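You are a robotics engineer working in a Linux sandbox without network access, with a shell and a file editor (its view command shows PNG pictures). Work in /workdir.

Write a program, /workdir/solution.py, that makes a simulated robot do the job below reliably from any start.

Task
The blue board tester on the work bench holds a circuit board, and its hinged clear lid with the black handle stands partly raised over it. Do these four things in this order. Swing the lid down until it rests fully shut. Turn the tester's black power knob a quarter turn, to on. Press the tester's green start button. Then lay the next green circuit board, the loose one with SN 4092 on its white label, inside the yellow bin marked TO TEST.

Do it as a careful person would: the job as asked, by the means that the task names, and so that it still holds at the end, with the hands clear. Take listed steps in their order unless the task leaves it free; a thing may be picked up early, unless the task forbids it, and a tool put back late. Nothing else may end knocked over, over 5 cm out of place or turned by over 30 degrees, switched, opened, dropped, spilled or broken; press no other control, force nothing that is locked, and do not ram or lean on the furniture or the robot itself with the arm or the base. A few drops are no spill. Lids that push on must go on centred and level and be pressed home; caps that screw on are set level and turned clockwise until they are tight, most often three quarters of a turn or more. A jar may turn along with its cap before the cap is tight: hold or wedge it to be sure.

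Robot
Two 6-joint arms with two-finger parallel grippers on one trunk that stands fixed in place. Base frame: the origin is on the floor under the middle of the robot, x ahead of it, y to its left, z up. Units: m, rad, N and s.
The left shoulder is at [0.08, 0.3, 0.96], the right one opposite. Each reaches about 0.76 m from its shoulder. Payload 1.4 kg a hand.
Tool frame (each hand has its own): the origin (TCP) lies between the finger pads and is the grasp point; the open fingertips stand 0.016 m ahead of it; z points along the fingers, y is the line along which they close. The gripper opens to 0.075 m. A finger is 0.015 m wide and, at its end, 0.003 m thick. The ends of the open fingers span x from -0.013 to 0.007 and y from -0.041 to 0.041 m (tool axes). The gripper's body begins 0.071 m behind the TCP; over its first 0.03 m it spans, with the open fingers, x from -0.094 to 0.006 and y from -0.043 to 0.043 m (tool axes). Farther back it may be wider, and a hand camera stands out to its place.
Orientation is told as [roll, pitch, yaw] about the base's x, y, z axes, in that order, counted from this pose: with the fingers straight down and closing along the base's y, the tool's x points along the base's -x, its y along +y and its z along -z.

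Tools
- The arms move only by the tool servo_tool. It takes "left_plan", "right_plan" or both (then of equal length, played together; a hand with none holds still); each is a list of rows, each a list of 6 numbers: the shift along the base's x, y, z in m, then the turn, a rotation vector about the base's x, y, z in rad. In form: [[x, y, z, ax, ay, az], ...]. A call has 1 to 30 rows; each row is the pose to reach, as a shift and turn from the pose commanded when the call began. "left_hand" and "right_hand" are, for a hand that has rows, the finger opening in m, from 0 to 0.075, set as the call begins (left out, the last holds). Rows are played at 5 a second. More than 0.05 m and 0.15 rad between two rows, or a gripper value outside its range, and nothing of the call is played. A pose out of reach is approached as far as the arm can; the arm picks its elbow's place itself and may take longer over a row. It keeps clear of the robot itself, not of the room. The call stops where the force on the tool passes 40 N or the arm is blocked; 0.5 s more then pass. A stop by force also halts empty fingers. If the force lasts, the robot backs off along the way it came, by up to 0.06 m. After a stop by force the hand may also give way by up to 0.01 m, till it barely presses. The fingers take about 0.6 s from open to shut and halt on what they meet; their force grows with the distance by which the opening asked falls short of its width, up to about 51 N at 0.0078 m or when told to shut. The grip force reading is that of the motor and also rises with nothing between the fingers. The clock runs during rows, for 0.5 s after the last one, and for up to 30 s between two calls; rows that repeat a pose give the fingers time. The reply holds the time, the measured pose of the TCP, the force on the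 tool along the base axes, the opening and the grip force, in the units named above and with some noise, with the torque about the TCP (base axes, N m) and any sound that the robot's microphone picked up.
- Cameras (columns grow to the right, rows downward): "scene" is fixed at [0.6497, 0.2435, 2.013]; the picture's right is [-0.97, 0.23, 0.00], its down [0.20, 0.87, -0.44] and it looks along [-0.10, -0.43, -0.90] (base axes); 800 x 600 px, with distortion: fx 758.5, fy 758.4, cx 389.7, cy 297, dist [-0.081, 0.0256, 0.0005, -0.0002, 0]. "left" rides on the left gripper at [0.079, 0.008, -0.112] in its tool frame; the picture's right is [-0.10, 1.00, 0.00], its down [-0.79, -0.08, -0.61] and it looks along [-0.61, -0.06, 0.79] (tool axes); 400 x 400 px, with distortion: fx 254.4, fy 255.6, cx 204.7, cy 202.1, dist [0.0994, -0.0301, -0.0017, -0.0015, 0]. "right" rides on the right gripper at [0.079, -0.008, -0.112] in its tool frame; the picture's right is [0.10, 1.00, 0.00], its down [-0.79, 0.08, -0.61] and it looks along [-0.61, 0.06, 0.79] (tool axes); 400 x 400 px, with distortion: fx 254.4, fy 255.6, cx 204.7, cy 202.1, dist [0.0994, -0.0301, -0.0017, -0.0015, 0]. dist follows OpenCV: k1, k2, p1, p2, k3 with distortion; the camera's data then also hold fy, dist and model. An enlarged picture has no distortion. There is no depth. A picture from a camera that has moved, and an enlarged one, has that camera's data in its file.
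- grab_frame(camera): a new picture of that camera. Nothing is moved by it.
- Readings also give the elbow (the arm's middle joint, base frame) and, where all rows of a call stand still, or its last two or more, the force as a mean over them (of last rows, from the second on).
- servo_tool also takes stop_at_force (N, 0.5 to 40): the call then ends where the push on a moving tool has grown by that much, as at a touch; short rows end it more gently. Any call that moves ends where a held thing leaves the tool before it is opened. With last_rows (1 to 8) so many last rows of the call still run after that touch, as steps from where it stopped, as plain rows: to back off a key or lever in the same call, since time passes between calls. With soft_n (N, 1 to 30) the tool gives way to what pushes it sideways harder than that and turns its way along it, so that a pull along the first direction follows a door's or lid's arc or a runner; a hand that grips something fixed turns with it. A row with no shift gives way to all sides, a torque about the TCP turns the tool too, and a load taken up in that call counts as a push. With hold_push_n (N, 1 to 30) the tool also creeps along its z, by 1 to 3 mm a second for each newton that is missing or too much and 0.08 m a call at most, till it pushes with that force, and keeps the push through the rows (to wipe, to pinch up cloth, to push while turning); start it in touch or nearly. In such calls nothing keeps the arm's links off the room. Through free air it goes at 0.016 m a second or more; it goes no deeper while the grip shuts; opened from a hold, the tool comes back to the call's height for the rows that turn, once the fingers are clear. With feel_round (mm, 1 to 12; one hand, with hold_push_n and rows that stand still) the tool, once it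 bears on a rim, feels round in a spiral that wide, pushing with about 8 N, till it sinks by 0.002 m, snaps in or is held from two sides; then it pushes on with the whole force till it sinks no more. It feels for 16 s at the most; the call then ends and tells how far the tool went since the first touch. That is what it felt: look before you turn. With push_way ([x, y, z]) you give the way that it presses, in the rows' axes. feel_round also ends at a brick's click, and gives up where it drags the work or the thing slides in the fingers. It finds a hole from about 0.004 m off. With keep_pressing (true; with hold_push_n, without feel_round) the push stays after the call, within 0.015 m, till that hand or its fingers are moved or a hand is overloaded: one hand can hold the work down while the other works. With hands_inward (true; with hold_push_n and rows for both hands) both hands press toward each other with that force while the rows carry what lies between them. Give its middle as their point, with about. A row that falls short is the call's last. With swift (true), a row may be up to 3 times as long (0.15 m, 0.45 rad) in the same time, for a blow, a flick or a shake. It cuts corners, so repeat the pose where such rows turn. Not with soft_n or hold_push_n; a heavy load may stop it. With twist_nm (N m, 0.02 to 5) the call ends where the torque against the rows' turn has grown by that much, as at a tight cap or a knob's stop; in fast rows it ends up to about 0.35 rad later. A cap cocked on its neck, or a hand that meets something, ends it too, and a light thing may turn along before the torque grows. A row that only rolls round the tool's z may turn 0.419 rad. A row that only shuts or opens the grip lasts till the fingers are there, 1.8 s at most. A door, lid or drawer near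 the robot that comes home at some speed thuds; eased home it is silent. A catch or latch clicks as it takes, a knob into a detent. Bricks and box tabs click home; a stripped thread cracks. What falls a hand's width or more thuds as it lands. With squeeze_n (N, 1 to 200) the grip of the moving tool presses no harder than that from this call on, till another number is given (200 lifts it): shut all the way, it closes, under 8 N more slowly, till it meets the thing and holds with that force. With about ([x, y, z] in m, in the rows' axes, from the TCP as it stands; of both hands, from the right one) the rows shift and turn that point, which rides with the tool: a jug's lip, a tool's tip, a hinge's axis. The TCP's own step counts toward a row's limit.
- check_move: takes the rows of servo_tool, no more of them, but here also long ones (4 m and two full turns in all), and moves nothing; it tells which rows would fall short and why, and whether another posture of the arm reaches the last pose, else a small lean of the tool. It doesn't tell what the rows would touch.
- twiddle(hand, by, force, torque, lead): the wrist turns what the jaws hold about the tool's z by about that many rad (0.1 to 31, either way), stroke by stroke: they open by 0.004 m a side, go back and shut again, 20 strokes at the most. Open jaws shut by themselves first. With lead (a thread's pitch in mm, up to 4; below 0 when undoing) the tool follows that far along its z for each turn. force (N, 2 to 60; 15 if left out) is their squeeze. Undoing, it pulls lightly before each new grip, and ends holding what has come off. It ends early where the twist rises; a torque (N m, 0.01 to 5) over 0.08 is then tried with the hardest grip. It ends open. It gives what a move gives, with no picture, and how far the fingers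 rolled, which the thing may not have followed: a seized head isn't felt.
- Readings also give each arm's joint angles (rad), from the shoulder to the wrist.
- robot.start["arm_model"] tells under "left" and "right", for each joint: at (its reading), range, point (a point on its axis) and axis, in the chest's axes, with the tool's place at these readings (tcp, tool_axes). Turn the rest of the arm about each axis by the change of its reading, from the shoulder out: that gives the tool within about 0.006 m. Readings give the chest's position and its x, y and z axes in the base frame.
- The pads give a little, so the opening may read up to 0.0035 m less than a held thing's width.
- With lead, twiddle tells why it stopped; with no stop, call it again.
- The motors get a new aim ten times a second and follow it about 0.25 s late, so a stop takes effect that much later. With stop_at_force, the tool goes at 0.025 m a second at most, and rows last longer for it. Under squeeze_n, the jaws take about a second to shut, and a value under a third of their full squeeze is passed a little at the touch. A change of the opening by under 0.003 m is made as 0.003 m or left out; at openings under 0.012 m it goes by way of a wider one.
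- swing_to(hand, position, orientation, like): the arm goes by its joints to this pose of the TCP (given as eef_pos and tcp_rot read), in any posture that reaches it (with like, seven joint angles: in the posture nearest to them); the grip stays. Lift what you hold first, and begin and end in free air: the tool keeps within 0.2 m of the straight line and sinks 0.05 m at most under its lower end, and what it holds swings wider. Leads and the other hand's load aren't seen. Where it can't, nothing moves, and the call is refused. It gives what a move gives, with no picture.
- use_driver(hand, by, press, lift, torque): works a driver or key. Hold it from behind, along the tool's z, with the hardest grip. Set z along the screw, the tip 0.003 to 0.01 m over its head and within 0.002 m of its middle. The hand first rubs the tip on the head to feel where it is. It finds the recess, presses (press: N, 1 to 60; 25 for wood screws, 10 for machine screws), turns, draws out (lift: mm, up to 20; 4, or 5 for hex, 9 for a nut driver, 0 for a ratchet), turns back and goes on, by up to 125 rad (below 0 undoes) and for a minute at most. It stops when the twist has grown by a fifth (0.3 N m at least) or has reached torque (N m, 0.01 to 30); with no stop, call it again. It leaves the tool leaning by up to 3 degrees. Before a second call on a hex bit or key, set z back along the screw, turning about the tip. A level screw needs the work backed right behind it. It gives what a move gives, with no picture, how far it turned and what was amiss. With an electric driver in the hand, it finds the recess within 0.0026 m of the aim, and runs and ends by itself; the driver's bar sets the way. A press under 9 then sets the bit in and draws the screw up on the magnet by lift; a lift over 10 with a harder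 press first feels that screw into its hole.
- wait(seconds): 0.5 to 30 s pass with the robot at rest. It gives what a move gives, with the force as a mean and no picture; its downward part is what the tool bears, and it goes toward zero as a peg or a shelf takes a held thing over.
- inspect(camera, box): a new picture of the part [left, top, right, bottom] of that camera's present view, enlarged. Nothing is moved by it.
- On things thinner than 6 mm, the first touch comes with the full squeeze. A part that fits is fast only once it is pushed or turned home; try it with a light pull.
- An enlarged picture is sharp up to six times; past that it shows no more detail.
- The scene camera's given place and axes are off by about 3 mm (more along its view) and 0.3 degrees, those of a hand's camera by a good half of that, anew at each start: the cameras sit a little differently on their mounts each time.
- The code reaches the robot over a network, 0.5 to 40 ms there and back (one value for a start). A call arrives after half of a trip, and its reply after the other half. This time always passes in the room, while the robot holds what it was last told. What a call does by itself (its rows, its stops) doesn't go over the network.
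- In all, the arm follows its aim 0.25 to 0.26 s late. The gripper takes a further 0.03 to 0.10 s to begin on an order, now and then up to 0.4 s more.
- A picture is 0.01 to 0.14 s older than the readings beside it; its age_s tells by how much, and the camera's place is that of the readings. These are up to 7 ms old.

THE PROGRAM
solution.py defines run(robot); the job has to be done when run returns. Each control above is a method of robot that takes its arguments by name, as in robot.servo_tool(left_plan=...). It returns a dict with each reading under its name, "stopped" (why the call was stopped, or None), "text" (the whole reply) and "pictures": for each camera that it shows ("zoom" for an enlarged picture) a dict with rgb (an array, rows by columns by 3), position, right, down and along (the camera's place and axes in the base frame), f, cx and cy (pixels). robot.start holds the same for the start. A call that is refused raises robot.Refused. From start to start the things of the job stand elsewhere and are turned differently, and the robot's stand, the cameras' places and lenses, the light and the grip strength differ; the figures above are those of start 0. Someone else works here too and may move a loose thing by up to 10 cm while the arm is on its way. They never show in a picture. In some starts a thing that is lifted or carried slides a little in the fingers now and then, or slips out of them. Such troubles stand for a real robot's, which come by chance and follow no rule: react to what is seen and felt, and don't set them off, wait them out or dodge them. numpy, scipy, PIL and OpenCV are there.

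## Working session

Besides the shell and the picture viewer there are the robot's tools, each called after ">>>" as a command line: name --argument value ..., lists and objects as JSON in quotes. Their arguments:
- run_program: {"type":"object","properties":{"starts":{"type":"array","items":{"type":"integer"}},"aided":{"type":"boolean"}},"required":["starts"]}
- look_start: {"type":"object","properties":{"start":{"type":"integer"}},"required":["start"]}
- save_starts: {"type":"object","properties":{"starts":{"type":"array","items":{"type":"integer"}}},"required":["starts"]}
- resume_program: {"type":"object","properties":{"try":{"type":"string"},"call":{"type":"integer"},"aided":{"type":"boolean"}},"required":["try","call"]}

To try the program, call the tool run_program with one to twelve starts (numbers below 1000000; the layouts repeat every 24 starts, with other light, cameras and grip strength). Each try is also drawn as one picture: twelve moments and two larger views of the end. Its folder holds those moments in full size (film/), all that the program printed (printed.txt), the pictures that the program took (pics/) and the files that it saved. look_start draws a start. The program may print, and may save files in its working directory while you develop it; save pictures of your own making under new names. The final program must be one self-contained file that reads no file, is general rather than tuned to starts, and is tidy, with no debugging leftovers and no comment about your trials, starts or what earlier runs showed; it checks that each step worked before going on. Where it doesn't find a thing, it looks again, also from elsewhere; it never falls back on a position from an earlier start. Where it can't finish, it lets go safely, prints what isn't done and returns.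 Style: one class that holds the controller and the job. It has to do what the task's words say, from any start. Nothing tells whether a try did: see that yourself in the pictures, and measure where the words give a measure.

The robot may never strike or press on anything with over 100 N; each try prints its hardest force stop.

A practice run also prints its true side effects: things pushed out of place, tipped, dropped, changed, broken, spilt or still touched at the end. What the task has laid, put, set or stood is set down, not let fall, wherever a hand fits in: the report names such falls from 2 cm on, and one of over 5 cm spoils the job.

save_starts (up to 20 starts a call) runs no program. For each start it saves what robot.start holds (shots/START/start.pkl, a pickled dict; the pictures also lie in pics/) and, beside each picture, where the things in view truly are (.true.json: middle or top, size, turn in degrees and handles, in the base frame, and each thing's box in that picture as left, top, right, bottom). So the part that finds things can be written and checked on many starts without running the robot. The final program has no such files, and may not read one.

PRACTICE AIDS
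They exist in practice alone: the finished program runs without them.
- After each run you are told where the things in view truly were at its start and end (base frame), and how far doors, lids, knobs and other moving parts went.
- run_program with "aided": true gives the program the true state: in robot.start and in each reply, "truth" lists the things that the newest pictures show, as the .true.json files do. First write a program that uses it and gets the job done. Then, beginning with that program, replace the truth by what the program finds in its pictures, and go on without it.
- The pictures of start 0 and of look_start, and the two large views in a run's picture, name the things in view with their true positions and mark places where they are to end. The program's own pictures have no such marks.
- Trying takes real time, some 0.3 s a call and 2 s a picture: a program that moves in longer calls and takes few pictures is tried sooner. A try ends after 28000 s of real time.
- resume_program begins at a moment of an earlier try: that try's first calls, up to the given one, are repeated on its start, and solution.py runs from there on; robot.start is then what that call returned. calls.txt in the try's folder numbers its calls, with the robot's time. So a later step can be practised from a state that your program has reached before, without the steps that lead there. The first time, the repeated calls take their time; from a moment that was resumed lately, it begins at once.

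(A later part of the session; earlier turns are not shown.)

View /workdir/dev/m.png

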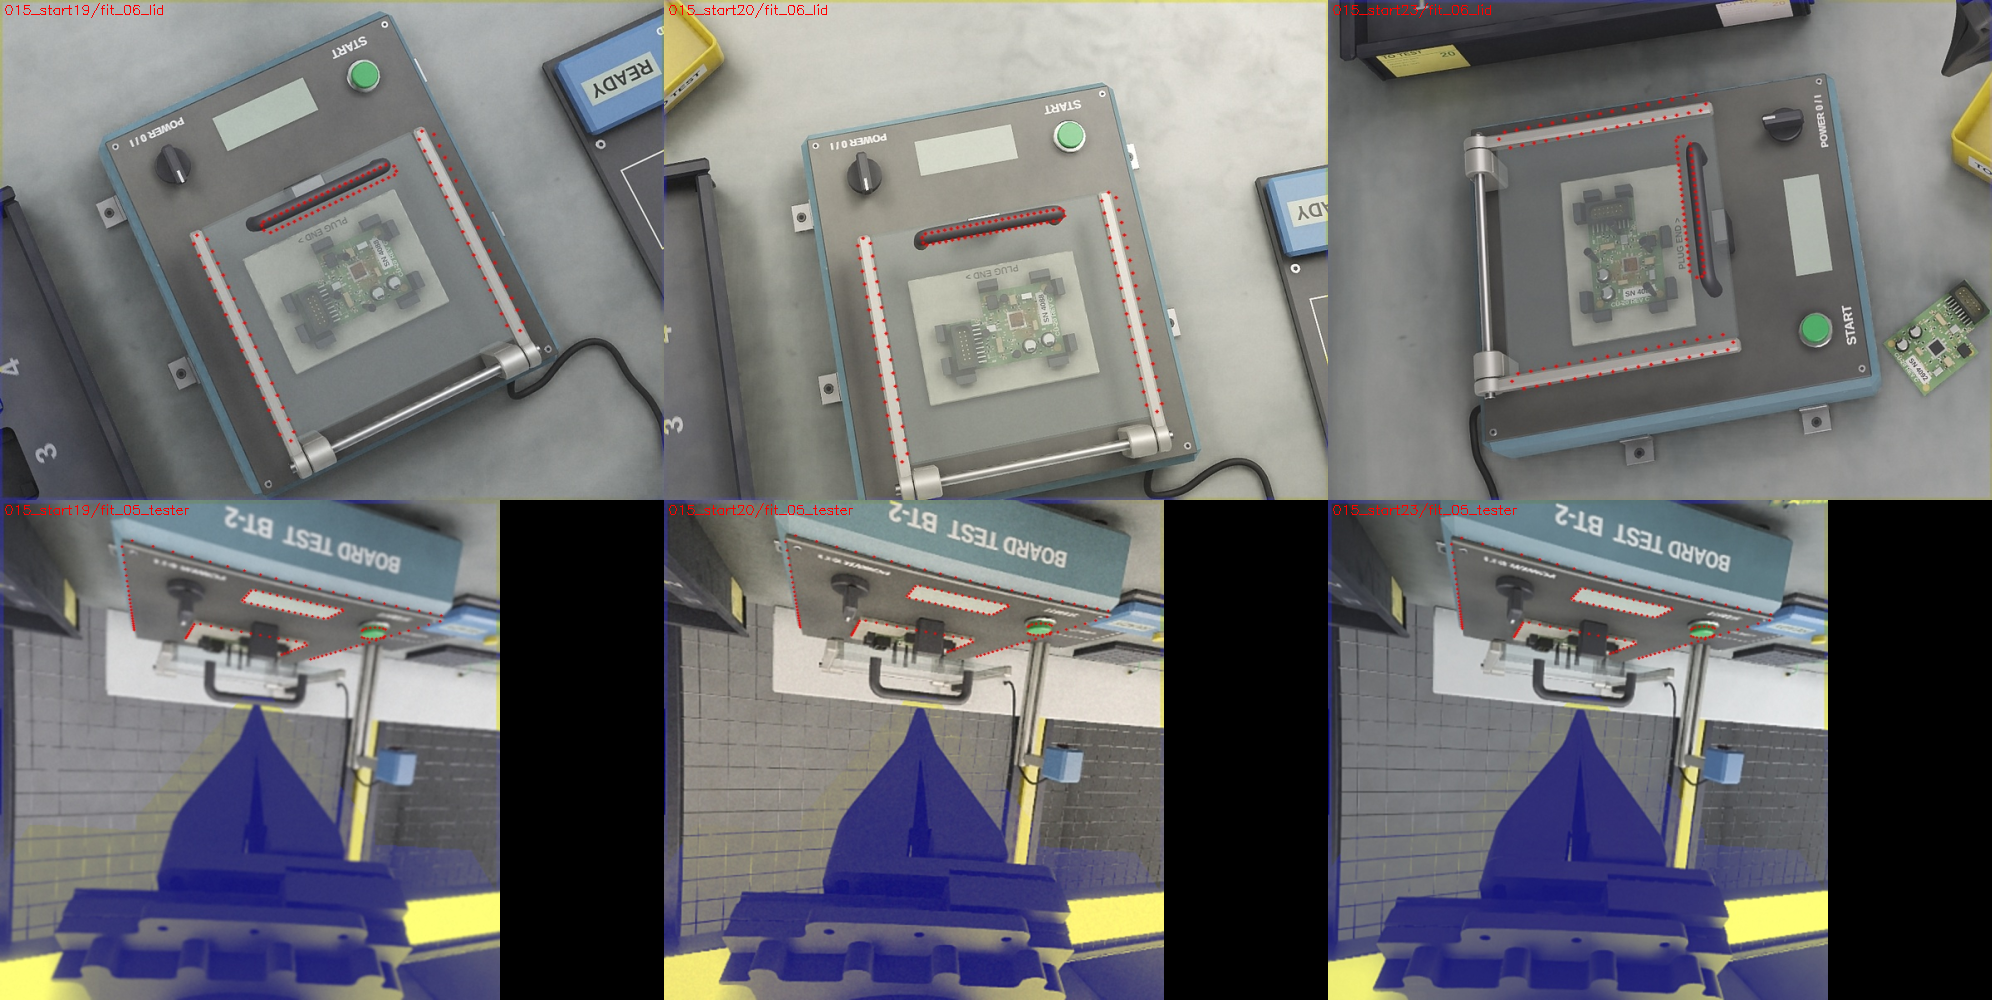

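```bash
cd /workdir; wc dev/main.py; cat dev/main.py | sed -n 1,420p
```

```text
 1026  5969 54823 dev/main.py
"""Shut the tester's lid, switch it on, start it, and lay the loose board in the yellow bin.

Things are found by fitting edge models to the pictures: first in the scene camera, then in the
camera of the working hand, which also tells how far that hand truly lies from its readings.
Poses are 4 x 4 matrices. Lengths are in m, and angles in degrees except for the joints.
"""
from contextlib import suppress
from itertools import product

import cv2
import numpy as np
from scipy.ndimage import map_coordinates, maximum_filter
from scipy.optimize import least_squares
from scipy.spatial.transform import Rotation

HANDS = ("left", "right")
JOINTS = [0, 1, 3, 4, 5, 6]                       # the entries of the readings that are real joints
SLACK = np.array([5, 13, 14, 10, 8, 6]) * 1e-3    # how far friction lets each joint trail its command
STIFFNESS = np.array([80, 80, 80, 10, 10, 10])    # of the joints, in N m per rad
FINGERS_DOWN = np.diag([-1.0, 1.0, -1.0])
TIP_CORNERS = np.array([[0.007, 0, 0.016], [-0.005, 0, 0.016]])    # tool frame
BENCH_GUESS = 0.88                                # where the search begins; the height is measured

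# The tester, from the middle of its top plate, with x toward the hinge.
TESTER_HEIGHT = 0.075
HINGE = np.array([0.135, 0, 0.041])
HANDLE = np.array([-0.179, 0, 0.039])             # middle of the bar, from the hinge
HANDLE_RADIUS = 0.0065
KNOB = np.array([-0.113, -0.09, 0])
KNOB_TOP = 0.026
FIN_WIDTH = 0.011
BUTTON = np.array([-0.115, 0.09, 0.011])

# The board and the bin, from the middle of their undersides.
BOARD_OUTLINE = np.array([[-29, -46], [29, -46], [29, 14], [10, 14], [10, 46], [-29, 46]]) * 1e-3
CONNECTOR = np.array([-0.0095, 0.035, 0])
CONNECTOR_SIZE = np.array([0.035, 0.018, 0.0132])
BIN_SIZE = np.array([0.16, 0.115, 0.06])
BIN_WALL = 0.003
BIN_FLOOR = 0.004
OPENING = 0.022                                   # how much wider than the connector the hand opens
CARRY_HEIGHT = 0.08

PALE, BRIGHT, GREEN, YELLOW = range(4)            # the channels that a picture is split into
UNFIT = 10.0                                      # the cost from which a pose is not used


class TesterJob:
    """The controller of both arms, and the job."""

    def __init__(self, robot):
        self.robot = robot
        self.now = robot.start
        self.scene = robot.start["pictures"]["scene"]
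        self.random = np.random.default_rng(0)
        self.chains = {hand: self.chain(robot.start["arm_model"][hand]) for hand in HANDS}
        self.models = self.edge_models()
        self.command = {hand: self.reading(hand) for hand in HANDS}
        self.joints = {hand: self.measured_joints(hand) for hand in HANDS}
        self.lag = {hand: np.zeros(6) for hand in HANDS}
        self.slack = {hand: np.array([-SLACK, SLACK]) for hand in HANDS}
        self.error = {hand: np.eye(4) for hand in HANDS}
        self.load = dict.fromkeys(HANDS)
        self.width = 0.0
        self.taken_at = None
        self.parked = dict.fromkeys(HANDS)
        self.clicked = False
        self.bench = BENCH_GUESS
        self.things = {}
        self.lid_angle = self.knob_angle = 0.0
        self.knob_grip = 0.0115
        self.display = self.idle_display = None
        self.latched = self.pressed = False

    # ---------------------------------------------------------------- geometry

    @staticmethod
    def frame(position=(0, 0, 0), rotation=np.eye(3)):
        position, rotation = np.asarray(position, float), np.asarray(rotation, float)
        pose = np.zeros(np.broadcast_shapes(position.shape[:-1], rotation.shape[:-2]) + (4, 4))
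        pose[..., :3, :3], pose[..., :3, 3], pose[..., 3, 3] = rotation, position, 1
        return pose

    @staticmethod
    def turn(axes, *angles):
        """Rotation matrices for turns about the named, moving axes; the angles broadcast."""
        angles = np.stack(np.broadcast_arrays(*angles), -1)
        turns = Rotation.from_euler(axes, angles.reshape(-1, len(axes)), degrees=True)
        return turns.as_matrix().reshape(angles.shape[:-1] + (3, 3))

    @staticmethod
    def carry(poses, points):
        """Points given in the frames of the poses, told in the outer frame."""
        return points @ np.swapaxes(poses[..., :3, :3], -1, -2) + poses[..., None, :3, 3]

    @staticmethod
    def options(*values):
        """Every combination of the values, as one array for each of them."""
        return np.array(list(product(*values)), float).T

    @staticmethod
    def yaw(pose):
        return np.degrees(np.arctan2(pose[1, 0] - pose[0, 1], pose[0, 0] + pose[1, 1]))

    def raised(self, poses, height):
        return self.frame(np.multiply.outer(height, [0, 0, 1])) @ poses

    def tool_at(self, place, point, rotation):
        """The pose with this rotation that brings a point of the tool to a place."""
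        return self.frame(place - rotation @ point, rotation)

    def pinch(self, place, rotation, width):
        """The pose that centres the pads over a place and has the lowest tip at its height."""
        pose = self.tool_at(place, [-0.001, 0, 0.01], rotation)
        tips = self.carry(pose, TIP_CORNERS)[..., 2].min(-1) - width / 2 * abs(rotation[..., 2, 1])
        return self.raised(pose, place[2] - tips)

    def lid_pose(self, angle):
        return self.things["tester"] @ self.frame(HINGE, self.turn("Y", angle))

    # -------------------------------------------------------------- kinematics

    def chain(self, model):
        """An arm's joints as twists in the base frame, with its tool's pose and its limits."""
        chest = self.frame(self.now["chest position"], np.transpose(self.now["chest axes"]))
        points = self.carry(chest, np.array(model["point"])[JOINTS])
        axes = np.array(model["axis"])[JOINTS] @ chest[:3, :3].T
        axes /= np.linalg.norm(axes, axis=1, keepdims=True)
        twists = np.zeros((6, 4, 4))
        twists[:, :3, :3] = np.cross(np.eye(3), axes[:, None])
        twists[:, :3, 3] = np.cross(points, axes)
        tool = Rotation.from_matrix(np.transpose(model["tool_axes"])).as_matrix()
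        low, high = np.array(model["range"])[JOINTS].T + [[0.05], [-0.05]]
        low[2] = 0.35                             # keeps the elbow short of straight
        return dict(points=points, axes=axes, twists=twists, low=low, high=high,
                    tool=chest @ self.frame(model["tcp"], tool), at=np.array(model["at"])[JOINTS])

    def forward(self, hand, joints):
        """The tool's poses at rows of joint angles, and their Jacobians."""
        chain = self.chains[hand]
        poses, axes, points = np.tile(np.eye(4), (len(joints), 1, 1)), [], []
        for index, twist in enumerate(chain["twists"]):
            axes.append(poses[:, :3, :3] @ chain["axes"][index])
            points.append(poses[:, :3, :3] @ chain["points"][index] + poses[:, :3, 3])
            angle = (joints[:, index] - chain["at"][index])[:, None, None]
            poses = poses + poses @ (np.sin(angle) * twist + (1 - np.cos(angle)) * (twist @ twist))
        poses, axes, points = poses @ chain["tool"], np.stack(axes, 1), np.stack(points, 1)
        return poses, np.concatenate([np.cross(axes, poses[:, None, :3, 3] - points), axes], 2)

    def inverse(self, hand, poses):
        """Joint angles for true poses, and how far they miss. Position goes before rotation."""
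        chain, error = self.chains[hand], self.error[hand]
        poses = np.reshape(poses, (-1, 4, 4))
        places = poses[:, :3, 3] - error[:3, 3]
        rotations = error[:3, :3].T @ poses[:, :3, :3]
        weights = np.repeat([1, 0.06], 3)
        joints = np.tile([0, 0.4, 1.4, 0.6, 1.57, 0], (len(poses), 1))
        miss, todo = np.zeros(len(poses)), np.arange(len(poses))
        for _ in range(30):
            reached, slopes = self.forward(hand, joints[todo])
            twist = Rotation.from_matrix(rotations[todo] @ np.swapaxes(reached[:, :3, :3], 1, 2))
            rest = np.c_[places[todo] - reached[:, :3, 3], twist.as_rotvec()] * weights
            miss[todo] = np.linalg.norm(rest, axis=1)
            slopes = slopes * weights
            pull = slopes @ rest[..., None]
            free = np.where(pull[..., 0] > 0, joints[todo] < chain["high"],
                            joints[todo] > chain["low"])[..., None]
            slopes = slopes * free
            step = np.linalg.solve(slopes @ np.swapaxes(slopes, 1, 2) + 1e-4 * np.eye(6),
                                   pull * free)[..., 0]
            size = abs(step).max(1)
            step /= np.maximum(1, size / 0.5)[:, None]
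            joints[todo] = np.clip(joints[todo] + step, chain["low"], chain["high"])
            todo = todo[size > 3e-4]
            if not len(todo):
                break
        return joints, miss

    def reading(self, hand):
        rotation = Rotation.from_euler("xyz", self.now[hand + "_tcp_rot"]).as_matrix()
        return self.frame(self.now[hand + "_eef_pos"], rotation @ FINGERS_DOWN)

    def measured_joints(self, hand):
        return np.array(self.now[hand + "_joint angles"])[JOINTS]

    def corrected(self, hand, poses):
        """Where the tool truly is when the motors read these poses."""
        error = self.error[hand]
        return self.frame(poses[..., :3, 3] + error[:3, 3], error[:3, :3] @ poses[..., :3, :3])

    def tool(self, hand):
        return self.corrected(hand, self.reading(hand))

    def goal(self, hand):
        """The true pose that the hand was last sent to."""
        return self.corrected(hand, self.forward(hand, self.joints[hand][None])[0][0])

    def behind(self, hand):
        """How far each joint is short of its goal."""
        (goal,), (slopes,) = self.forward(hand, self.joints[hand][None])
        reading = self.reading(hand)
        twist = Rotation.from_matrix(goal[:3, :3] @ reading[:3, :3].T).as_rotvec()
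        return np.linalg.solve(slopes @ slopes.T + 1e-5 * np.eye(6),
                               slopes @ np.r_[(goal - reading)[:3, 3], twist])

    def gap(self, hand):
        return self.now[hand + "_finger_gap"]

    def bearing(self, hand, place):
        way = place - self.chains[hand]["points"][0]
        return np.degrees(np.arctan2(way[1], way[0]))

    # ---------------------------------------------------------------- planning

    @staticmethod
    def finger_points(gap):
        """Points on the edges of one finger."""
        z = np.linspace(-0.055, 0.016, 11)
        far = np.interp(z, [-0.05, -0.04, -0.02, 0, 0.016], [-0.095, -0.06, -0.038, -0.02, -0.005])
        thick = np.interp(z, [-0.055, -0.02, 0, 0.016], [0.031, 0.013, 0.007, 0.003])
        return np.vstack([np.c_[x, gap / 2 + y, z]
                          for x in (0 * z + 0.007, far) for y in (0 * z, thick)])

    def clearance(self, hand, poses, gap=None, load=None):
        """The room around the hand at each pose; with a gap or a load, around these too."""
        body = self.options([-0.094, -0.06, -0.03, 0.006], [-0.046, 0, 0.046], [-0.065, -0.09]).T
        camera = self.options([0.072, 0.102], [-0.025, 0.025], [-0.135, -0.105]).T
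        points = np.vstack([body, camera, [[0.03, 0, -0.13], [0.05, 0, -0.125]]])
        room = self.carry(poses, points)[..., 2].min(-1) - self.bench
        if gap is not None:
            finger = self.finger_points(gap)
            points = np.vstack([points, finger, finger * [1, -1, 1]])
        points = self.carry(poses, points)
        if load is not None:
            rim = self.edges(BOARD_OUTLINE, 0, 0, 0, 0, 0.02)[:, :3]
            rim = np.vstack([rim, np.c_[BOARD_OUTLINE, np.zeros(len(BOARD_OUTLINE))]])
            points = np.concatenate([points, self.carry(poses @ load, rim)], -2)
        for pose, half in self.obstacles():
            beyond = abs(self.carry(np.linalg.inv(pose), points)) - half
            outside = np.sqrt((np.maximum(beyond, 0) ** 2).sum(-1))
            room = np.minimum(room, (outside + np.minimum(beyond.max(-1), 0)).min(-1))
        return room

    def obstacles(self):
        """Boxes, as pose and half size: the tester's parts, the row it stands in, the bin's walls."""
        boxes = []
        if "tester" in self.things:
            tester = self.things["tester"]
            boxes += [(tester @ self.frame([0, 0, -0.05]), [0.16, 0.14, 0.05]),
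                      (tester @ self.frame([0.1, 0, -0.05]), [0.24, 1.0, 0.045]),
                      (tester @ self.frame(KNOB), [0.018, 0.018, KNOB_TOP]),
                      (tester @ self.frame(BUTTON), [0.013, 0.013, 0.002]),
                      (self.lid_pose(self.lid_angle) @ self.frame([-0.095, 0, 0.015]),
                       [0.095, 0.105, 0.03])]
        if "bin" in self.things:
            for axis, side in product((0, 1), (-1, 1)):
                middle, half = BIN_SIZE * [0, 0, 0.5], BIN_SIZE / 2
                middle[axis], half[axis] = side * (half[axis] - BIN_WALL / 2), BIN_WALL / 2
                boxes.append((self.things["bin"] @ self.frame(middle), half))
        return boxes

    def cost(self, hand, poses, gap=None, load=None):
        """How awkward each pose is: near the joints' limits, out of reach, or short of room."""
        chain, shape = self.chains[hand], poses.shape[:-2]
        joints, miss = self.inverse(hand, poses)
        margin = np.minimum(joints - chain["low"], chain["high"] - joints)
        cost = 2 * (np.maximum(0, 1 - margin / [0.3, 0.3, 0.6, 0.3, 0.3, 0.3]) ** 2).sum(1)
        cost = (cost + 1500 * miss).reshape(shape)
        near = cost < UNFIT
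        if near.any():
            load = None if load is None else np.broadcast_to(load, poses.shape)[near]
            room = self.clearance(hand, poses[near], gap, load)
            cost[near] += 5 * np.maximum(0, 1 - room / 0.025) ** 2 + UNFIT * (room < 0.004)
        return cost

    def choose(self, paths_for, what, hands=HANDS):
        """The hand and the path that cost least; paths_for gives a hand's paths and penalties."""
        offers = []
        for hand in hands:
            paths, penalty = paths_for(hand)
            cost = self.cost(hand, paths).max(1) + penalty
            offers.append((cost.min(), hand, paths[cost.argmin()]))
        cost, hand, path = min(offers, key=lambda offer: offer[0])
        if cost > 2 * UNFIT:
            raise RuntimeError(f"the {what} is out of reach")
        return hand, path

    # ------------------------------------------------------------------ motion

    def play(self, hand, commands, **settings):
        """Send motor poses to the servo. False if the arm was stopped on the way."""
        origin = self.command[hand]
        turns = Rotation.from_matrix(commands[:, :3, :3] @ origin[:3, :3].T).as_rotvec()
        rows = np.c_[commands[:, :3, 3] - origin[:3, 3], turns]
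        self.now = self.robot.servo_tool(**{hand + "_plan": rows.tolist()}, **settings)
        self.clicked |= "click" in str(self.now.get("heard"))
        self.command[hand] = commands[-1]
        if self.now["stopped"]:
            self.command[hand] = self.reading(hand)
            self.joints[hand], self.lag[hand] = self.measured_joints(hand), np.zeros(6)
        return not self.now["stopped"]

    def follow(self, hand, path, pace=1.0):
        """Play a path of joint angles with soft starts and stops, leading each joint by its slack."""
        self.parked[hand] = None
        before, knots = self.joints[hand] - self.behind(hand), [self.joints[hand] + self.lag[hand]]
        for after in np.atleast_2d(path):
            self.lag[hand] = np.clip(self.lag[hand] + 4 * (after - before), *self.slack[hand])
            knots.append(after + self.lag[hand])
            before = after
        self.joints[hand], knots = before, np.array(knots)
        motion = (np.diff(knots, axis=0)[:, None] @ self.forward(hand, knots[1:])[1])[:, 0]
        rows = np.maximum(np.linalg.norm(motion[:, :3], axis=1) / 0.035,
                          np.linalg.norm(motion[:, 3:], axis=1) / 0.11)
        rows = np.r_[0, np.cumsum(rows / pace + 1e-6)]
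        ends = np.linspace(0, rows[-1], int(rows[-1] / 19) + 2)
        for first, last in zip(ends, ends[1:]):
            phases = np.linspace(0, np.pi / 2, int(1.35 * (last - first)) + 5)
            times = first + (last - first) * np.sin(np.r_[phases[1:], phases[-1]]) ** 2
            joints = np.stack([np.interp(times, rows, joint) for joint in knots.T], 1)
            if not self.play(hand, self.forward(hand, joints)[0]):
                return False
        return True

    def line(self, hand, pose, pace=1.0):
        """Move the tool straight to a pose."""
        start, share = self.goal(hand), np.linspace(0, 1, 9)[1:, None]
        twist = Rotation.from_matrix(pose[:3, :3] @ start[:3, :3].T).as_rotvec()
        poses = self.frame(start[:3, 3] + share * (pose - start)[:3, 3],
                           Rotation.from_rotvec(share * twist).as_matrix() @ start[:3, :3])
        return self.follow(hand, self.inverse(hand, poses)[0], pace)

    def transit(self, hand, pose):
        """Go to a pose by the joints, in as high an arch as the things on the way need."""
        share = np.linspace(0, 1, 40)[:, None]
        straight = self.joints[hand] + share * (self.inverse(hand, pose)[0] - self.joints[hand])
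        arch = np.sqrt(share * (1 - share)) * [0, -2, 0, 0, 0, 0]
        paths = [straight + height * arch for height in (0, 0.1, 0.2, 0.35, 0.5)]
        rooms = []
        for path in paths:
            poses = self.corrected(hand, self.forward(hand, path)[0])
            room = self.clearance(hand, poses, self.gap(hand), self.load[hand])
            rooms.append(min(room.min(), 0.04, min(room[0], room[-1]) - 0.005))
        if not self.follow(hand, paths[np.argmax(rooms)]):
            raise RuntimeError("the arm was blocked on its way")

    def settle(self, hand, tolerance=0.003):
        """Learn the joints' slack from where they stopped, and close in on the goal. In free air."""
        for tries_left in (2, 1, 0):
            slack = self.slack[hand] + (self.slack[hand] == self.lag[hand]) * self.behind(hand)
            self.slack[hand] = np.clip(slack, np.outer([-2.5, 0], SLACK), np.outer([0, 2.5], SLACK))
            miss = np.linalg.norm((self.goal(hand) - self.tool(hand))[:3, 3])
            if miss < tolerance or not tries_left:
                break
            self.follow(hand, self.joints[hand])

    def bear_down(self, hand, pose, force):
        """Press down at a pose with about this force, by winding up the soft joints."""
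        joints = self.inverse(hand, pose)[0]
        lever = self.forward(hand, joints)[1][0, :, 2]
        return self.follow(hand, joints - force * lever / STIFFNESS, pace=0.7)

    def grip(self, hand, gap, squeeze=200):
        self.play(hand, np.array([self.command[hand]] * 6),
                  **{hand + "_hand": gap, "squeeze_n": squeeze})

    def lift(self, hand, height):
        self.line(hand, self.raised(self.goal(hand), height))

    def park(self, hand, outward=50):
        """Draw a hand back beside its shoulder, out of the scene camera's way."""
        if self.parked[hand] == outward:
            return
        shoulder = self.chains[hand]["points"][0]
        heading = self.turn("Z", outward * np.sign(shoulder[1]))
        pose = self.frame(shoulder + heading @ [0.24, 0, 0.1], heading @ self.turn("Y", -15)
                          @ FINGERS_DOWN)
        self.transit(hand, pose)
        aim = self.command[hand]
        self.now = self.robot.swing_to(
            hand=hand, position=aim[:3, 3].tolist(), like=np.insert(self.joints[hand], 2, 0).tolist(),
            orientation=Rotation.from_matrix(aim[:3, :3] @ FINGERS_DOWN).as_euler("xyz").tolist())
        self.parked[hand] = outward

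    def make_way(self, hand):
        self.park(HANDS[1 - HANDS.index(hand)])

    # ------------------------------------------------------------------ vision

    @staticmethod
    def edges(corners, top, low, channel, polarity, step, closed=True):
        """Samples along the outline of a prism whose corners run counter-clockwise.

        A row holds x, y, the heights at which the outline is seen on the far and on the near
        side (nan: hidden there), its direction, the channel, and the sign of the inside in it.
        """
        corners, rows = np.array(corners, float), []
        for start, end in zip(corners, np.roll(corners, -1, 0) if closed else corners[1:]):
            length = np.linalg.norm(end - start)
            count = max(1, round(length / step))
            rows += [[*(start + (index + 0.5) / count * (end - start)), top, low,
                      *((end - start) / length), channel, polarity] for index in range(count)]
        return np.array(rows)

    def edge_models(self):
        def box(x0, x1, y0, y1):
            return [(x1, y1), (x0, y1), (x0, y0), (x1, y0)]

        edges, hidden = self.edges, np.nan
        around = np.linspace(0, 2 * np.pi, 16, endpoint=False)
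        button = BUTTON[:2] + 0.011 * np.c_[np.cos(around), np.sin(around)]
        neck = [(0.01, 0.024), (0.01, 0.046), (-0.029, 0.046), (-0.029, 0.024)]
        half_x, half_y, height = BIN_SIZE * [0.5, 0.5, 1]
        return dict(
            tester=np.vstack([
                edges(box(-0.135, -0.105, -0.0425, 0.0425), 0.0003, 0.0003, PALE, 1, 0.006),
                edges(box(-0.154, 0.1, -0.134, 0.134), -0.001, -0.0035, PALE, -1, 0.012, False),
                edges(box(-0.02, 0.07, -0.07, 0.07), 0.0047, 0.0037, PALE, 1, 0.012, False),
                edges(button, BUTTON[2], 0.006, GREEN, 1, 0.005)]),
            lid=np.vstack([
```

```bash
cd /workdir; cat dev/main.py | sed -n 420,800p
```

```text
            lid=np.vstack([
                edges(box(-0.19, -0.02, 0.095, 0.105), 0.005, -0.005, BRIGHT, 1, 0.01),
                edges(box(-0.19, -0.02, -0.105, -0.095), 0.005, -0.005, BRIGHT, 1, 0.01),
                edges(box(-0.183, -0.175, -0.055, 0.055), 0.0445, 0.0335, BRIGHT, -1, 0.005)]),
            pointer=edges(box(0.007, 0.0175, -0.0011, 0.0011), KNOB_TOP, KNOB_TOP, BRIGHT, 1, 0.0005),
            board=np.vstack([
                edges([neck[3], *BOARD_OUTLINE[:4], neck[0]], 0.0016, 0.0008, GREEN, 1, 0.005, False),
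                edges(neck, hidden, 0.0008, BRIGHT, -1, 0.005, False),
                edges(box(-0.027, 0.008, 0.026, 0.044), 0.0132, hidden, BRIGHT, -1, 0.005),
                edges(box(-0.0052, 0.0206, -0.0403, -0.0315), 0.0017, 0.0017, PALE, 1, 0.005),
                edges(box(-0.0025, 0.0079, -0.017, -0.0065), 0.0035, 0.003, BRIGHT, -1, 0.005)]),
            bin=edges(box(-half_x, half_x, -half_y, half_y), height, 0.001, YELLOW, 1, 0.01))

    def view(self, picture, hand=None):
        """A picture's camera, its colour-balanced channels and the mask of what the hand hides."""
        rgb = cv2.GaussianBlur(picture["rgb"].astype(np.float32), (0, 0), 0.6) + 12
        shares = (rgb / rgb.mean(2, keepdims=True))[::4, ::4].reshape(-1, 3)
        greyness = np.ptp(shares, axis=1)
        rgb /= np.median(shares[greyness <= max(0.25, greyness.min())], axis=0)
        (red, green, blue), total = np.moveaxis(rgb, 2, 0), rgb.sum(2)
        channels = np.stack([blue / np.median(total) / 0.11, green / np.median(total) / 0.11,
                             (green - np.maximum(red, blue)) / total / 0.04,
                             (np.minimum(red, green) - blue) / total / 0.12])
        axes = np.transpose([picture["right"], picture["down"], picture["along"]])
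        view = dict(camera=self.frame(picture["position"], axes), channels=channels, hand=hand,
                    focal=np.array([picture["f"], picture.get("fy", picture["f"])]),
                    centre=np.array([picture["cx"], picture["cy"]]),
                    lens=picture.get("dist", np.zeros(5)), mask=np.zeros(total.shape, np.uint8))
        if hand:
            tool = self.tool(hand)
            view["camera"] = tool @ np.linalg.inv(self.reading(hand)) @ view["camera"]
            finger = self.finger_points(self.gap(hand))
            parts = [finger, finger * [1, -1, 1],
                     self.options([-0.095, 0.008], [-0.055, 0.055], [-0.06, -0.09]).T]
            for part in parts:
                pixels = self.project(view, self.carry(tool, part)).astype(np.int32)
                cv2.fillConvexPoly(view["mask"], cv2.convexHull(pixels), 1)
            view["mask"] = cv2.dilate(view["mask"], np.ones((13, 13), np.uint8))
        view["mask"][:3] = view["mask"][-3:] = view["mask"][:, :3] = view["mask"][:, -3:] = 1
        return view

    def snap(self, camera):
        picture = self.robot.grab_frame(camera=camera)["pictures"][camera]
        return self.view(picture, camera if camera in HANDS else None)

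    def zoom(self, place, radius):
        """The scene camera's view of the surroundings of a place, enlarged."""
        whole = self.view(self.scene)
        middle = self.project(whole, place)
        half = radius * whole["focal"] / np.linalg.norm(place - whole["camera"][:3, 3])
        size = np.array(whole["mask"].shape[::-1])
        middle = np.clip(middle, half, size - half)
        box = np.r_[middle - half, middle + half].round().astype(int).tolist()
        return self.view(self.robot.inspect(camera="scene", box=box)["pictures"]["zoom"])

    @staticmethod
    def project(view, points):
        local = (points - view["camera"][:3, 3]) @ view["camera"][:3, :3]
        x, y = np.moveaxis(local[..., :2] / np.maximum(local[..., 2:], 1e-3), -1, 0)
        k1, k2, p1, p2, _ = view["lens"]
        square = np.minimum(x * x + y * y, 1.6)
        gain = 1 + square * (k1 + k2 * square)
        bent = np.stack([x * (gain + 2 * p1 * y + 2 * p2 * x) + p2 * square,
                         y * (gain + 2 * p2 * x + 2 * p1 * y) + p1 * square], -1)
        return np.clip(view["centre"] + view["focal"] * bent, -5000, 5000)

    @staticmethod
    def sample(view, channel, pixels):
        """A channel's values at pixels; nan where the picture doesn't show the room."""
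        height, width = view["mask"].shape
        column = np.clip(np.nan_to_num(pixels[..., 0]) + 0.5, 0, width - 1).astype(int)
        row = np.clip(np.nan_to_num(pixels[..., 1]) + 0.5, 0, height - 1).astype(int)
        return np.where(view["mask"][row, column], np.nan, view["channels"][channel, row, column])

    def outline(self, view, model, poses):
        """A model's visible points, their pixels, and the step in pixels of 1 m to their inside."""
        camera = self.carry(np.linalg.inv(poses), view["camera"][None, :3, 3])
        sight = camera[..., :2] - model[:, :2]
        near = sight[..., 0] * model[:, 5] > sight[..., 1] * model[:, 4]
        points = np.stack(np.broadcast_arrays(
            model[:, 0], model[:, 1], np.where(near, model[:, 3], model[:, 2])), -1)
        pixels = self.project(view, self.carry(poses, points))
        ahead = points + 1e-4 * np.c_[model[:, 4:6], np.zeros(len(model))]
        along = self.project(view, self.carry(poses, ahead)) - pixels
        scale = view["focal"][0] / np.linalg.norm(camera - points, axis=-1)
        scale /= np.linalg.norm(along, axis=-1) + 1e-12
        return points, pixels, along[..., ::-1] * [1, -1] * scale[..., None]

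    def contrast(self, view, model, poses, span):
        """How well the picture shows a model's edges at each pose, from -1 to 1."""
        _, pixels, inward = self.outline(view, model, poses)
        inner, outer = (self.sample(view, model[:, 6].astype(int), pixels + side * span * inward)
                        for side in (1, -1))
        return np.nan_to_num(np.clip((inner - outer) * model[:, 7], -1, 1)).mean(-1)

    def nudge(self, poses, changes, pivot):
        """Poses turned about a pivot and shifted; a change is a rotation vector and a shift."""
        turns = Rotation.from_rotvec(changes[..., :3]).as_matrix()
        return self.frame(pivot + changes[..., 3:], turns) @ self.frame(-pivot) @ poses

    def search(self, view, name):
        """The upright pose on the bench that suits a picture best, starting from colour spots."""
        channel, anchor, size = dict(tester=(GREEN, BUTTON, 0.007),
                                     board=(GREEN, np.array([0, -0.012, 0]), 0.016),
                                     bin=(YELLOW, BIN_SIZE * [0, 0, 0.5], 0.035))[name]
        cell = 0.004
        grid = np.stack(np.meshgrid(np.arange(0.25, 1.0, cell), np.arange(-0.9, 0.9, cell),
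                                    self.floor(name) + anchor[2], indexing="ij"), -1)[:, :, 0]
        colour = np.nan_to_num(self.sample(view, channel, self.project(view, grid)))
        if name == "board":
            deep = cv2.dilate((cv2.blur(colour, (3, 3)) > 2.5).astype(np.uint8), np.ones((5, 5)))
            colour *= self.on_open_bench(grid) & (deep == 0)
        colour = np.clip(colour, 0, 2)
        spots = (cv2.GaussianBlur(colour, (0, 0), size / cell)
                 - cv2.GaussianBlur(colour, (0, 0), 2.5 * size / cell))
        spots *= spots == maximum_filter(spots, 7)
        order = np.argsort(-spots, axis=None)[:16 if name == "tester" else 4]
        seeds = np.repeat(grid.reshape(-1, 3)[order], 6000 // len(order), 0)
        poses = self.tool_at(seeds, anchor, self.turn("Z", self.random.uniform(0, 360, len(seeds))))
        spread = np.array([0, 0, 0.1, size / 2, size / 2, 0])
        for span, scale in ((0.008, 1), (0.006, 0.8), (0.004, 0.4), (0.003, 0.2)):
            poses = np.resize(poses, (max(len(poses), 1000), 4, 4))
            changes = self.random.normal(size=(len(poses), 6)) * spread * scale
            poses = self.nudge(poses, changes, self.carry(poses, anchor[None])[:, 0])
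            poses = poses[np.argsort(-self.contrast(view, self.models[name], poses, span))[:20]]
        return poses[0]

    def on_open_bench(self, points):
        """Whether points lie in front of the row of the tester and the tray of other boards."""
        x, y, _ = np.moveaxis(self.carry(np.linalg.inv(self.things["tester"]), points), -1, 0)
        return (x > -0.44) & (x < np.where(abs(y) < 0.14, -0.16, -0.125))

    def refine(self, view, model, guess, pivot, doubt):
        """Fit a model near a guess. Gives the pose and the shares of its edges seen and matched."""
        changes = np.zeros((1, 6))
        for span, scale in ((0.006, 1), (0.005, 0.5), (0.004, 0.3), (0.003, 0.2), (0.002, 0.1)):
            changes = np.resize(changes, (800, 6))
            changes[12:] += self.random.normal(size=(788, 6)) * doubt * scale
            score = self.contrast(view, model, self.nudge(guess, changes, pivot), span)
            changes = changes[np.argsort(0.004 * ((changes / doubt) ** 2).sum(1) - score)[:12]]
        change = changes[0]
        for reach in (6, 4, 3, 2):
            points, normals, found = self.nearest_edges(
                view, model, self.nudge(guess, change, pivot), reach)

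            def misfit(change):
                pixels = self.project(view, self.carry(self.nudge(guess, change, pivot), points))
                off = ((pixels - found) * normals).sum(1)
                return np.r_[np.arctan(off / (reach / 2)) * reach / 2, change / doubt]

            change = least_squares(misfit, change, x_scale=doubt).x
        pose = self.nudge(guess, change, pivot)
        seen = np.isfinite(self.sample(view, 0, self.outline(view, model, pose)[1]))
        points, _, found = self.nearest_edges(view, model, pose, 3)
        off = np.linalg.norm(self.project(view, self.carry(pose, points)) - found, axis=1)
        scale = view["focal"][0] / np.linalg.norm((pose - view["camera"])[:3, 3])
        return pose, seen.mean(), (off < max(1.2, 0.0012 * scale)).sum() / max(seen.sum(), 1)

    def nearest_edges(self, view, model, pose, reach):
        """A model's points that have a clear edge within reach, their normals, and those edges."""
        points, pixels, inward = self.outline(view, model, pose)
        seen = np.isfinite(self.sample(view, 0, pixels))
        model, points, pixels, inward = model[seen], points[seen], pixels[seen], inward[seen]
        normals = inward / (np.linalg.norm(inward, axis=1, keepdims=True) + 1e-9)
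        steps = np.arange(-reach - 1.5, reach + 1.6, 0.5)
        strips = (pixels[:, None, None] + steps[:, None, None] * normals[:, None, None]
                  + np.array([[-1], [0], [1]]) * (normals[:, ::-1] * [1, -1])[:, None, None])
        channel = np.broadcast_to(model[:, 6, None, None], strips.shape[:3])
        values = map_coordinates(view["channels"], [channel, strips[..., 1], strips[..., 0]],
                                 order=1, mode="nearest").mean(2)
        slopes, steps = (values[:, 4:] - values[:, :-4]) * model[:, 7:], steps[2:-2]
        best = np.clip((slopes * np.exp(-0.5 * (steps / reach) ** 2)).argmax(1), 1, len(steps) - 2)
        before, peak, after = (slopes[np.arange(len(best)), best + side] for side in (-1, 0, 1))
        between = np.clip(0.5 * (before - after) / np.minimum(before - 2 * peak + after, -1e-6), -1, 1)
        found, clear = pixels + (steps[best] + 0.5 * between)[:, None] * normals, peak > 0.15
        return points[clear], normals[clear], found[clear]

    def floor(self, name):
        return self.bench + (TESTER_HEIGHT if name == "tester" else 0)

    def in_bin(self, points, margin=0.0):
        """Which points lie over the floor of the bin."""
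        local = self.carry(np.linalg.inv(self.things["bin"]), points)
        return (abs(local[..., :2]) < BIN_SIZE[:2] / 2 + margin).all(-1)

    def upright(self, name, pose):
        """The pose levelled and set on what carries the thing."""
        height = self.floor(name)
        if name == "board" and self.in_bin(pose[None, :3, 3])[0]:
            height += BIN_FLOOR
        return self.frame([*pose[:2, 3], height], self.turn("Z", self.yaw(pose)))

    def spot(self, name):
        """Look for a thing with the scene camera. True if it was found."""
        guess = self.upright(name, self.search(self.snap("scene"), name))
        view = self.zoom(guess[:3, 3], dict(tester=0.21, board=0.09, bin=0.15)[name])
        doubt = np.array([0.003, 0.003, 0.03, 0.004, 0.004, 0.01 if name == "tester" else 0.002])
        pose, seen, matched = self.refine(view, self.models[name], guess, guess[:3, 3], doubt)
        if seen < 0.5 or matched < 0.55:
            return False
        if name == "tester":
            self.bench = pose[2, 3] - TESTER_HEIGHT
        self.things[name] = self.upright(name, pose)
        return True

    def sight(self, hand, name, anywhere=False):
        """The pose at which a hand's camera sees a thing, or None. With anywhere, it searches too."""
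        view, tcp = self.snap(hand), self.tool(hand)[:3, 3]
        guesses = [self.things[name]] if name in self.things else []
        guesses += [self.upright(name, self.search(view, name))] if anywhere else []
        doubt = np.array([0.04, 0.04, 0.04, 0.007, 0.007, 0.006])
        fits = [self.refine(view, self.models[name], guess, tcp, doubt) for guess in guesses]
        pose, seen, matched = max(fits, key=lambda fit: fit[1] * fit[2] ** 2)
        return pose if seen > 0.2 and matched > (0.5 if name == "board" else 0.65) else None

    def take_bearings(self, hand, name, leeway):
        """Correct a hand's pose by a known thing. False unless that is seen within the leeway."""
        pose, tool = self.sight(hand, name, anywhere=name == "board"), self.tool(hand)
        if pose is None:
            return False
        truly, reading = self.things[name] @ np.linalg.inv(pose) @ tool, self.reading(hand)
        if np.linalg.norm((truly - tool)[:2, 3]) > leeway or abs(truly - tool)[:3, :3].max() > 0.17:
            return False
        self.error[hand] = self.frame((truly - reading)[:3, 3], truly[:3, :3] @ reading[:3, :3].T)
        return True

    def find(self, name):
        """Find a thing with the arms out of the way; failing that, from the hands' cameras."""
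        for outward in (50, 85):
            for hand in HANDS:
                self.park(hand, outward)
            if self.spot(name):
                return
        for hand, heading in product(HANDS, (0, -40, -20, 25)):
            self.make_way(hand)
            shoulder = self.chains[hand]["points"][0]
            way = self.turn("Z", heading * np.sign(shoulder[1]))
            place = shoulder * [1, 1, 0] + way @ [0.46, 0, self.bench + 0.2]
            self.transit(hand, self.frame(place, way @ self.turn("Y", -25) @ FINGERS_DOWN))
            pose = self.sight(hand, name, anywhere=True)
            if pose is not None:
                self.things[name] = self.upright(name, pose)
                return
        raise RuntimeError(f"the {name} was not found")

    def best_angle(self, views, name, angles, poses, spans):
        """The angle at which a part suits the views best; the poses' last axis runs over them."""
        score = sum(self.contrast(view, self.models[name], poses, span)
                    for view in views for span in spans)
        return angles[np.argmax(score) % len(angles)]

    def read_panel(self):
        """Measure the knob's angle, and take down which parts of the display are dark."""
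        tester = self.things["tester"]
        view = self.zoom(self.carry(tester, KNOB[None] * [1, 0.3, 1])[0], 0.11)
        angles, steps = np.arange(-6.0, 97, 2), np.linspace(-0.003, 0.003, 9)
        places = KNOB + self.options(steps, steps, [0]).T[:, None]
        poses = tester @ self.frame(places, self.turn("Z", -angles))
        self.knob_angle = self.best_angle([view], "pointer", angles, poses, (0.0003, 0.0006, 0.001))
        screen = self.options(np.linspace(-0.131, -0.109, 20), np.linspace(-0.039, 0.039, 70), [0]).T
        light = self.sample(view, BRIGHT, self.project(view, self.carry(tester, screen)))
        self.display = light < 0.7 * np.nanpercentile(light, 80)

    # -------------------------------------------------------------- the tester

    def stand_by(self, hand):
        """Hold a hand in front of the tester, where both cameras see it, and take its bearings."""
        if self.parked[hand] == "tester":
            return
        self.make_way(hand)
        tester = self.things["tester"]
        heading = self.turn("Z", self.bearing(hand, tester[:3, 3]))
        for back, height, lean in ((0.27, 0.11, 60), (0.24, 0.15, 45), (0.31, 0.08, 65)):
            pose = self.frame(tester[:3, 3] + heading @ [-back, 0, height],
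                              heading @ self.turn("Y", -lean) @ FINGERS_DOWN)
            self.transit(hand, pose)
            if self.take_bearings(hand, "tester", 0.03):
                break
        self.parked[hand] = "tester"

    def lid_paths(self, hand):
        """Arcs on which the straight edges of the shut fingers bear on the handle from above."""
        first, last, side, overlap = self.options((95, 100, 105, 110), (70, 80, 90),
                                                  (-0.035, 0, 0.035), (0.024, 0.018, 0.012))
        angles = np.r_[self.lid_angle, np.linspace(self.lid_angle, -5, 12)]
        share = np.clip(angles / max(self.lid_angle, 30), 0, 1)
        places = self.carry(self.lid_pose(angles), HANDLE + np.outer(side, [0, 1, 0]))
        rotations = self.turn("ZY", self.bearing(hand, places[0, 0]),
                              -last[:, None] - np.outer(first - last, share)) @ FINGERS_DOWN
        paths = self.tool_at(np.swapaxes(places, 0, 1), TIP_CORNERS[0], rotations)
        beyond = 0.024 + np.outer(overlap - 0.024, share)
        paths = paths @ self.frame(np.multiply.outer(beyond, [0, 0, 1]) - [HANDLE_RADIUS, 0, 0])
        paths[:, 0] = self.raised(paths[:, 0], 0.025)
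        return paths, (first + last - 165) / 30 + 20 * abs(side) + 400 * (0.024 - overlap)

    def lid_is_shut(self):
        views = [self.zoom(self.things["tester"][:3, 3], 0.21)]
        views += [self.snap(hand) for hand in HANDS if self.parked[hand] == "tester"]
        angles = np.arange(-2, 100, 0.5)
        angle = self.best_angle(views, "lid", angles, self.lid_pose(angles), (0.002, 0.004))
        self.lid_angle = 0.0 if angle < (5 if self.latched else 2) else angle
        return self.lid_angle == 0

    def shut_lid(self, attempt):
        hand, _ = self.choose(self.lid_paths, "lid")
        self.grip(hand, 0)
        self.stand_by(hand)
        hand, path = self.choose(self.lid_paths, "lid", [hand])
        self.transit(hand, path[0] @ self.frame([-0.01, 0, -0.07]))
        self.line(hand, path[0])
        self.clicked = False
        self.follow(hand, self.inverse(hand, path)[0], pace=0.3)
        if not self.clicked:
            self.line(hand, self.raised(path[-1], -0.01 * (attempt + 1)), pace=0.3)
        self.latched = self.clicked
        self.line(hand, self.raised(path[-1], 0.05))
        self.line(hand, self.goal(hand) @ self.frame([0, 0, -0.08]))
        self.lid_angle = 0.0
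        self.stand_by(hand)

    def knob_paths(self, hand):
        """Paths that hold the knob's fin between the pads from where it stands to past its stop."""
        first, last, tilt = self.options((40, 47, 54), (-10, 5, 20, 35), (0, 10, 20, 27, 31, 35))
        angles = np.linspace(self.knob_angle, 104, 14)
        share = np.clip(angles / 90, 0, 1)
        rotations = self.turn("ZXY", -angles, np.outer(tilt, np.sin(share * np.pi / 2)),
                              -first[:, None] - np.outer(last - first, share))
        paths = self.pinch(KNOB + [0, 0, self.knob_grip], rotations @ FINGERS_DOWN, FIN_WIDTH)
        return self.things["tester"] @ paths, (tilt / 20) ** 2 + abs(first - last) / 60

    def power_is_on(self):
        self.read_panel()
        return self.knob_angle > 83 and self.display.mean() > 0.03

    def turn_knob(self, attempt):
        hand, _ = self.choose(self.knob_paths, "knob")
        self.grip(hand, 0.028)
        self.stand_by(hand)
        hand, path = self.choose(self.knob_paths, "knob", [hand])
        self.come_down(hand, path[0], (0.05, 0.025))
        self.grip(hand, 0, squeeze=15 + 5 * attempt)
        if abs(self.gap(hand) - FIN_WIDTH) < 0.006:
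            joints = self.inverse(hand, path)[0]
            turning = self.follow(hand, joints[:9], pace=0.6)
            self.clicked = False
            for step in joints[9:]:
                turning = turning and not self.clicked and self.follow(hand, step)
        else:                                     # on the knob's skirt, or over its fin
            self.knob_grip += 0.003 * np.sign(self.gap(hand) - FIN_WIDTH)
        self.grip(hand, 0.028)
        self.lift(hand, 0.05)
        self.stand_by(hand)

    def come_down(self, hand, pose, heights):
        """Lower the hand on a pose, checking its aim on the tester at each of the heights."""
        self.transit(hand, self.raised(pose, heights[0] + 0.015))
        for height in heights:
            self.line(hand, self.raised(pose, height), pace=0.5)
            self.settle(hand, 0.006)
            self.take_bearings(hand, "tester", 0.015)
        self.line(hand, self.raised(pose, 0.01), pace=0.5)
        self.settle(hand)
        self.line(hand, pose, pace=0.4)

    def button_paths(self, hand):
        """Strokes of the shut fingertips: clear of the button, just over it, and pushing it home."""
        lean, = self.options(range(20, 61, 5))
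        button = self.carry(self.things["tester"], BUTTON[None])[0]
        heading = self.turn("Z", self.bearing(hand, button))
        touch = self.tool_at(button, TIP_CORNERS[0], heading @ self.turn("Y", -lean) @ FINGERS_DOWN)
        return self.raised(touch[:, None], np.array([0.07, 0.003, -0.008])), (lean / 40) ** 2

    def test_has_started(self):
        self.read_panel()
        if self.idle_display is None:
            self.idle_display = self.display
        return self.pressed or (self.display != self.idle_display).mean() > 0.1

    def press_start(self, attempt):
        hand, _ = self.choose(self.button_paths, "button")
        self.grip(hand, 0, squeeze=20)
```

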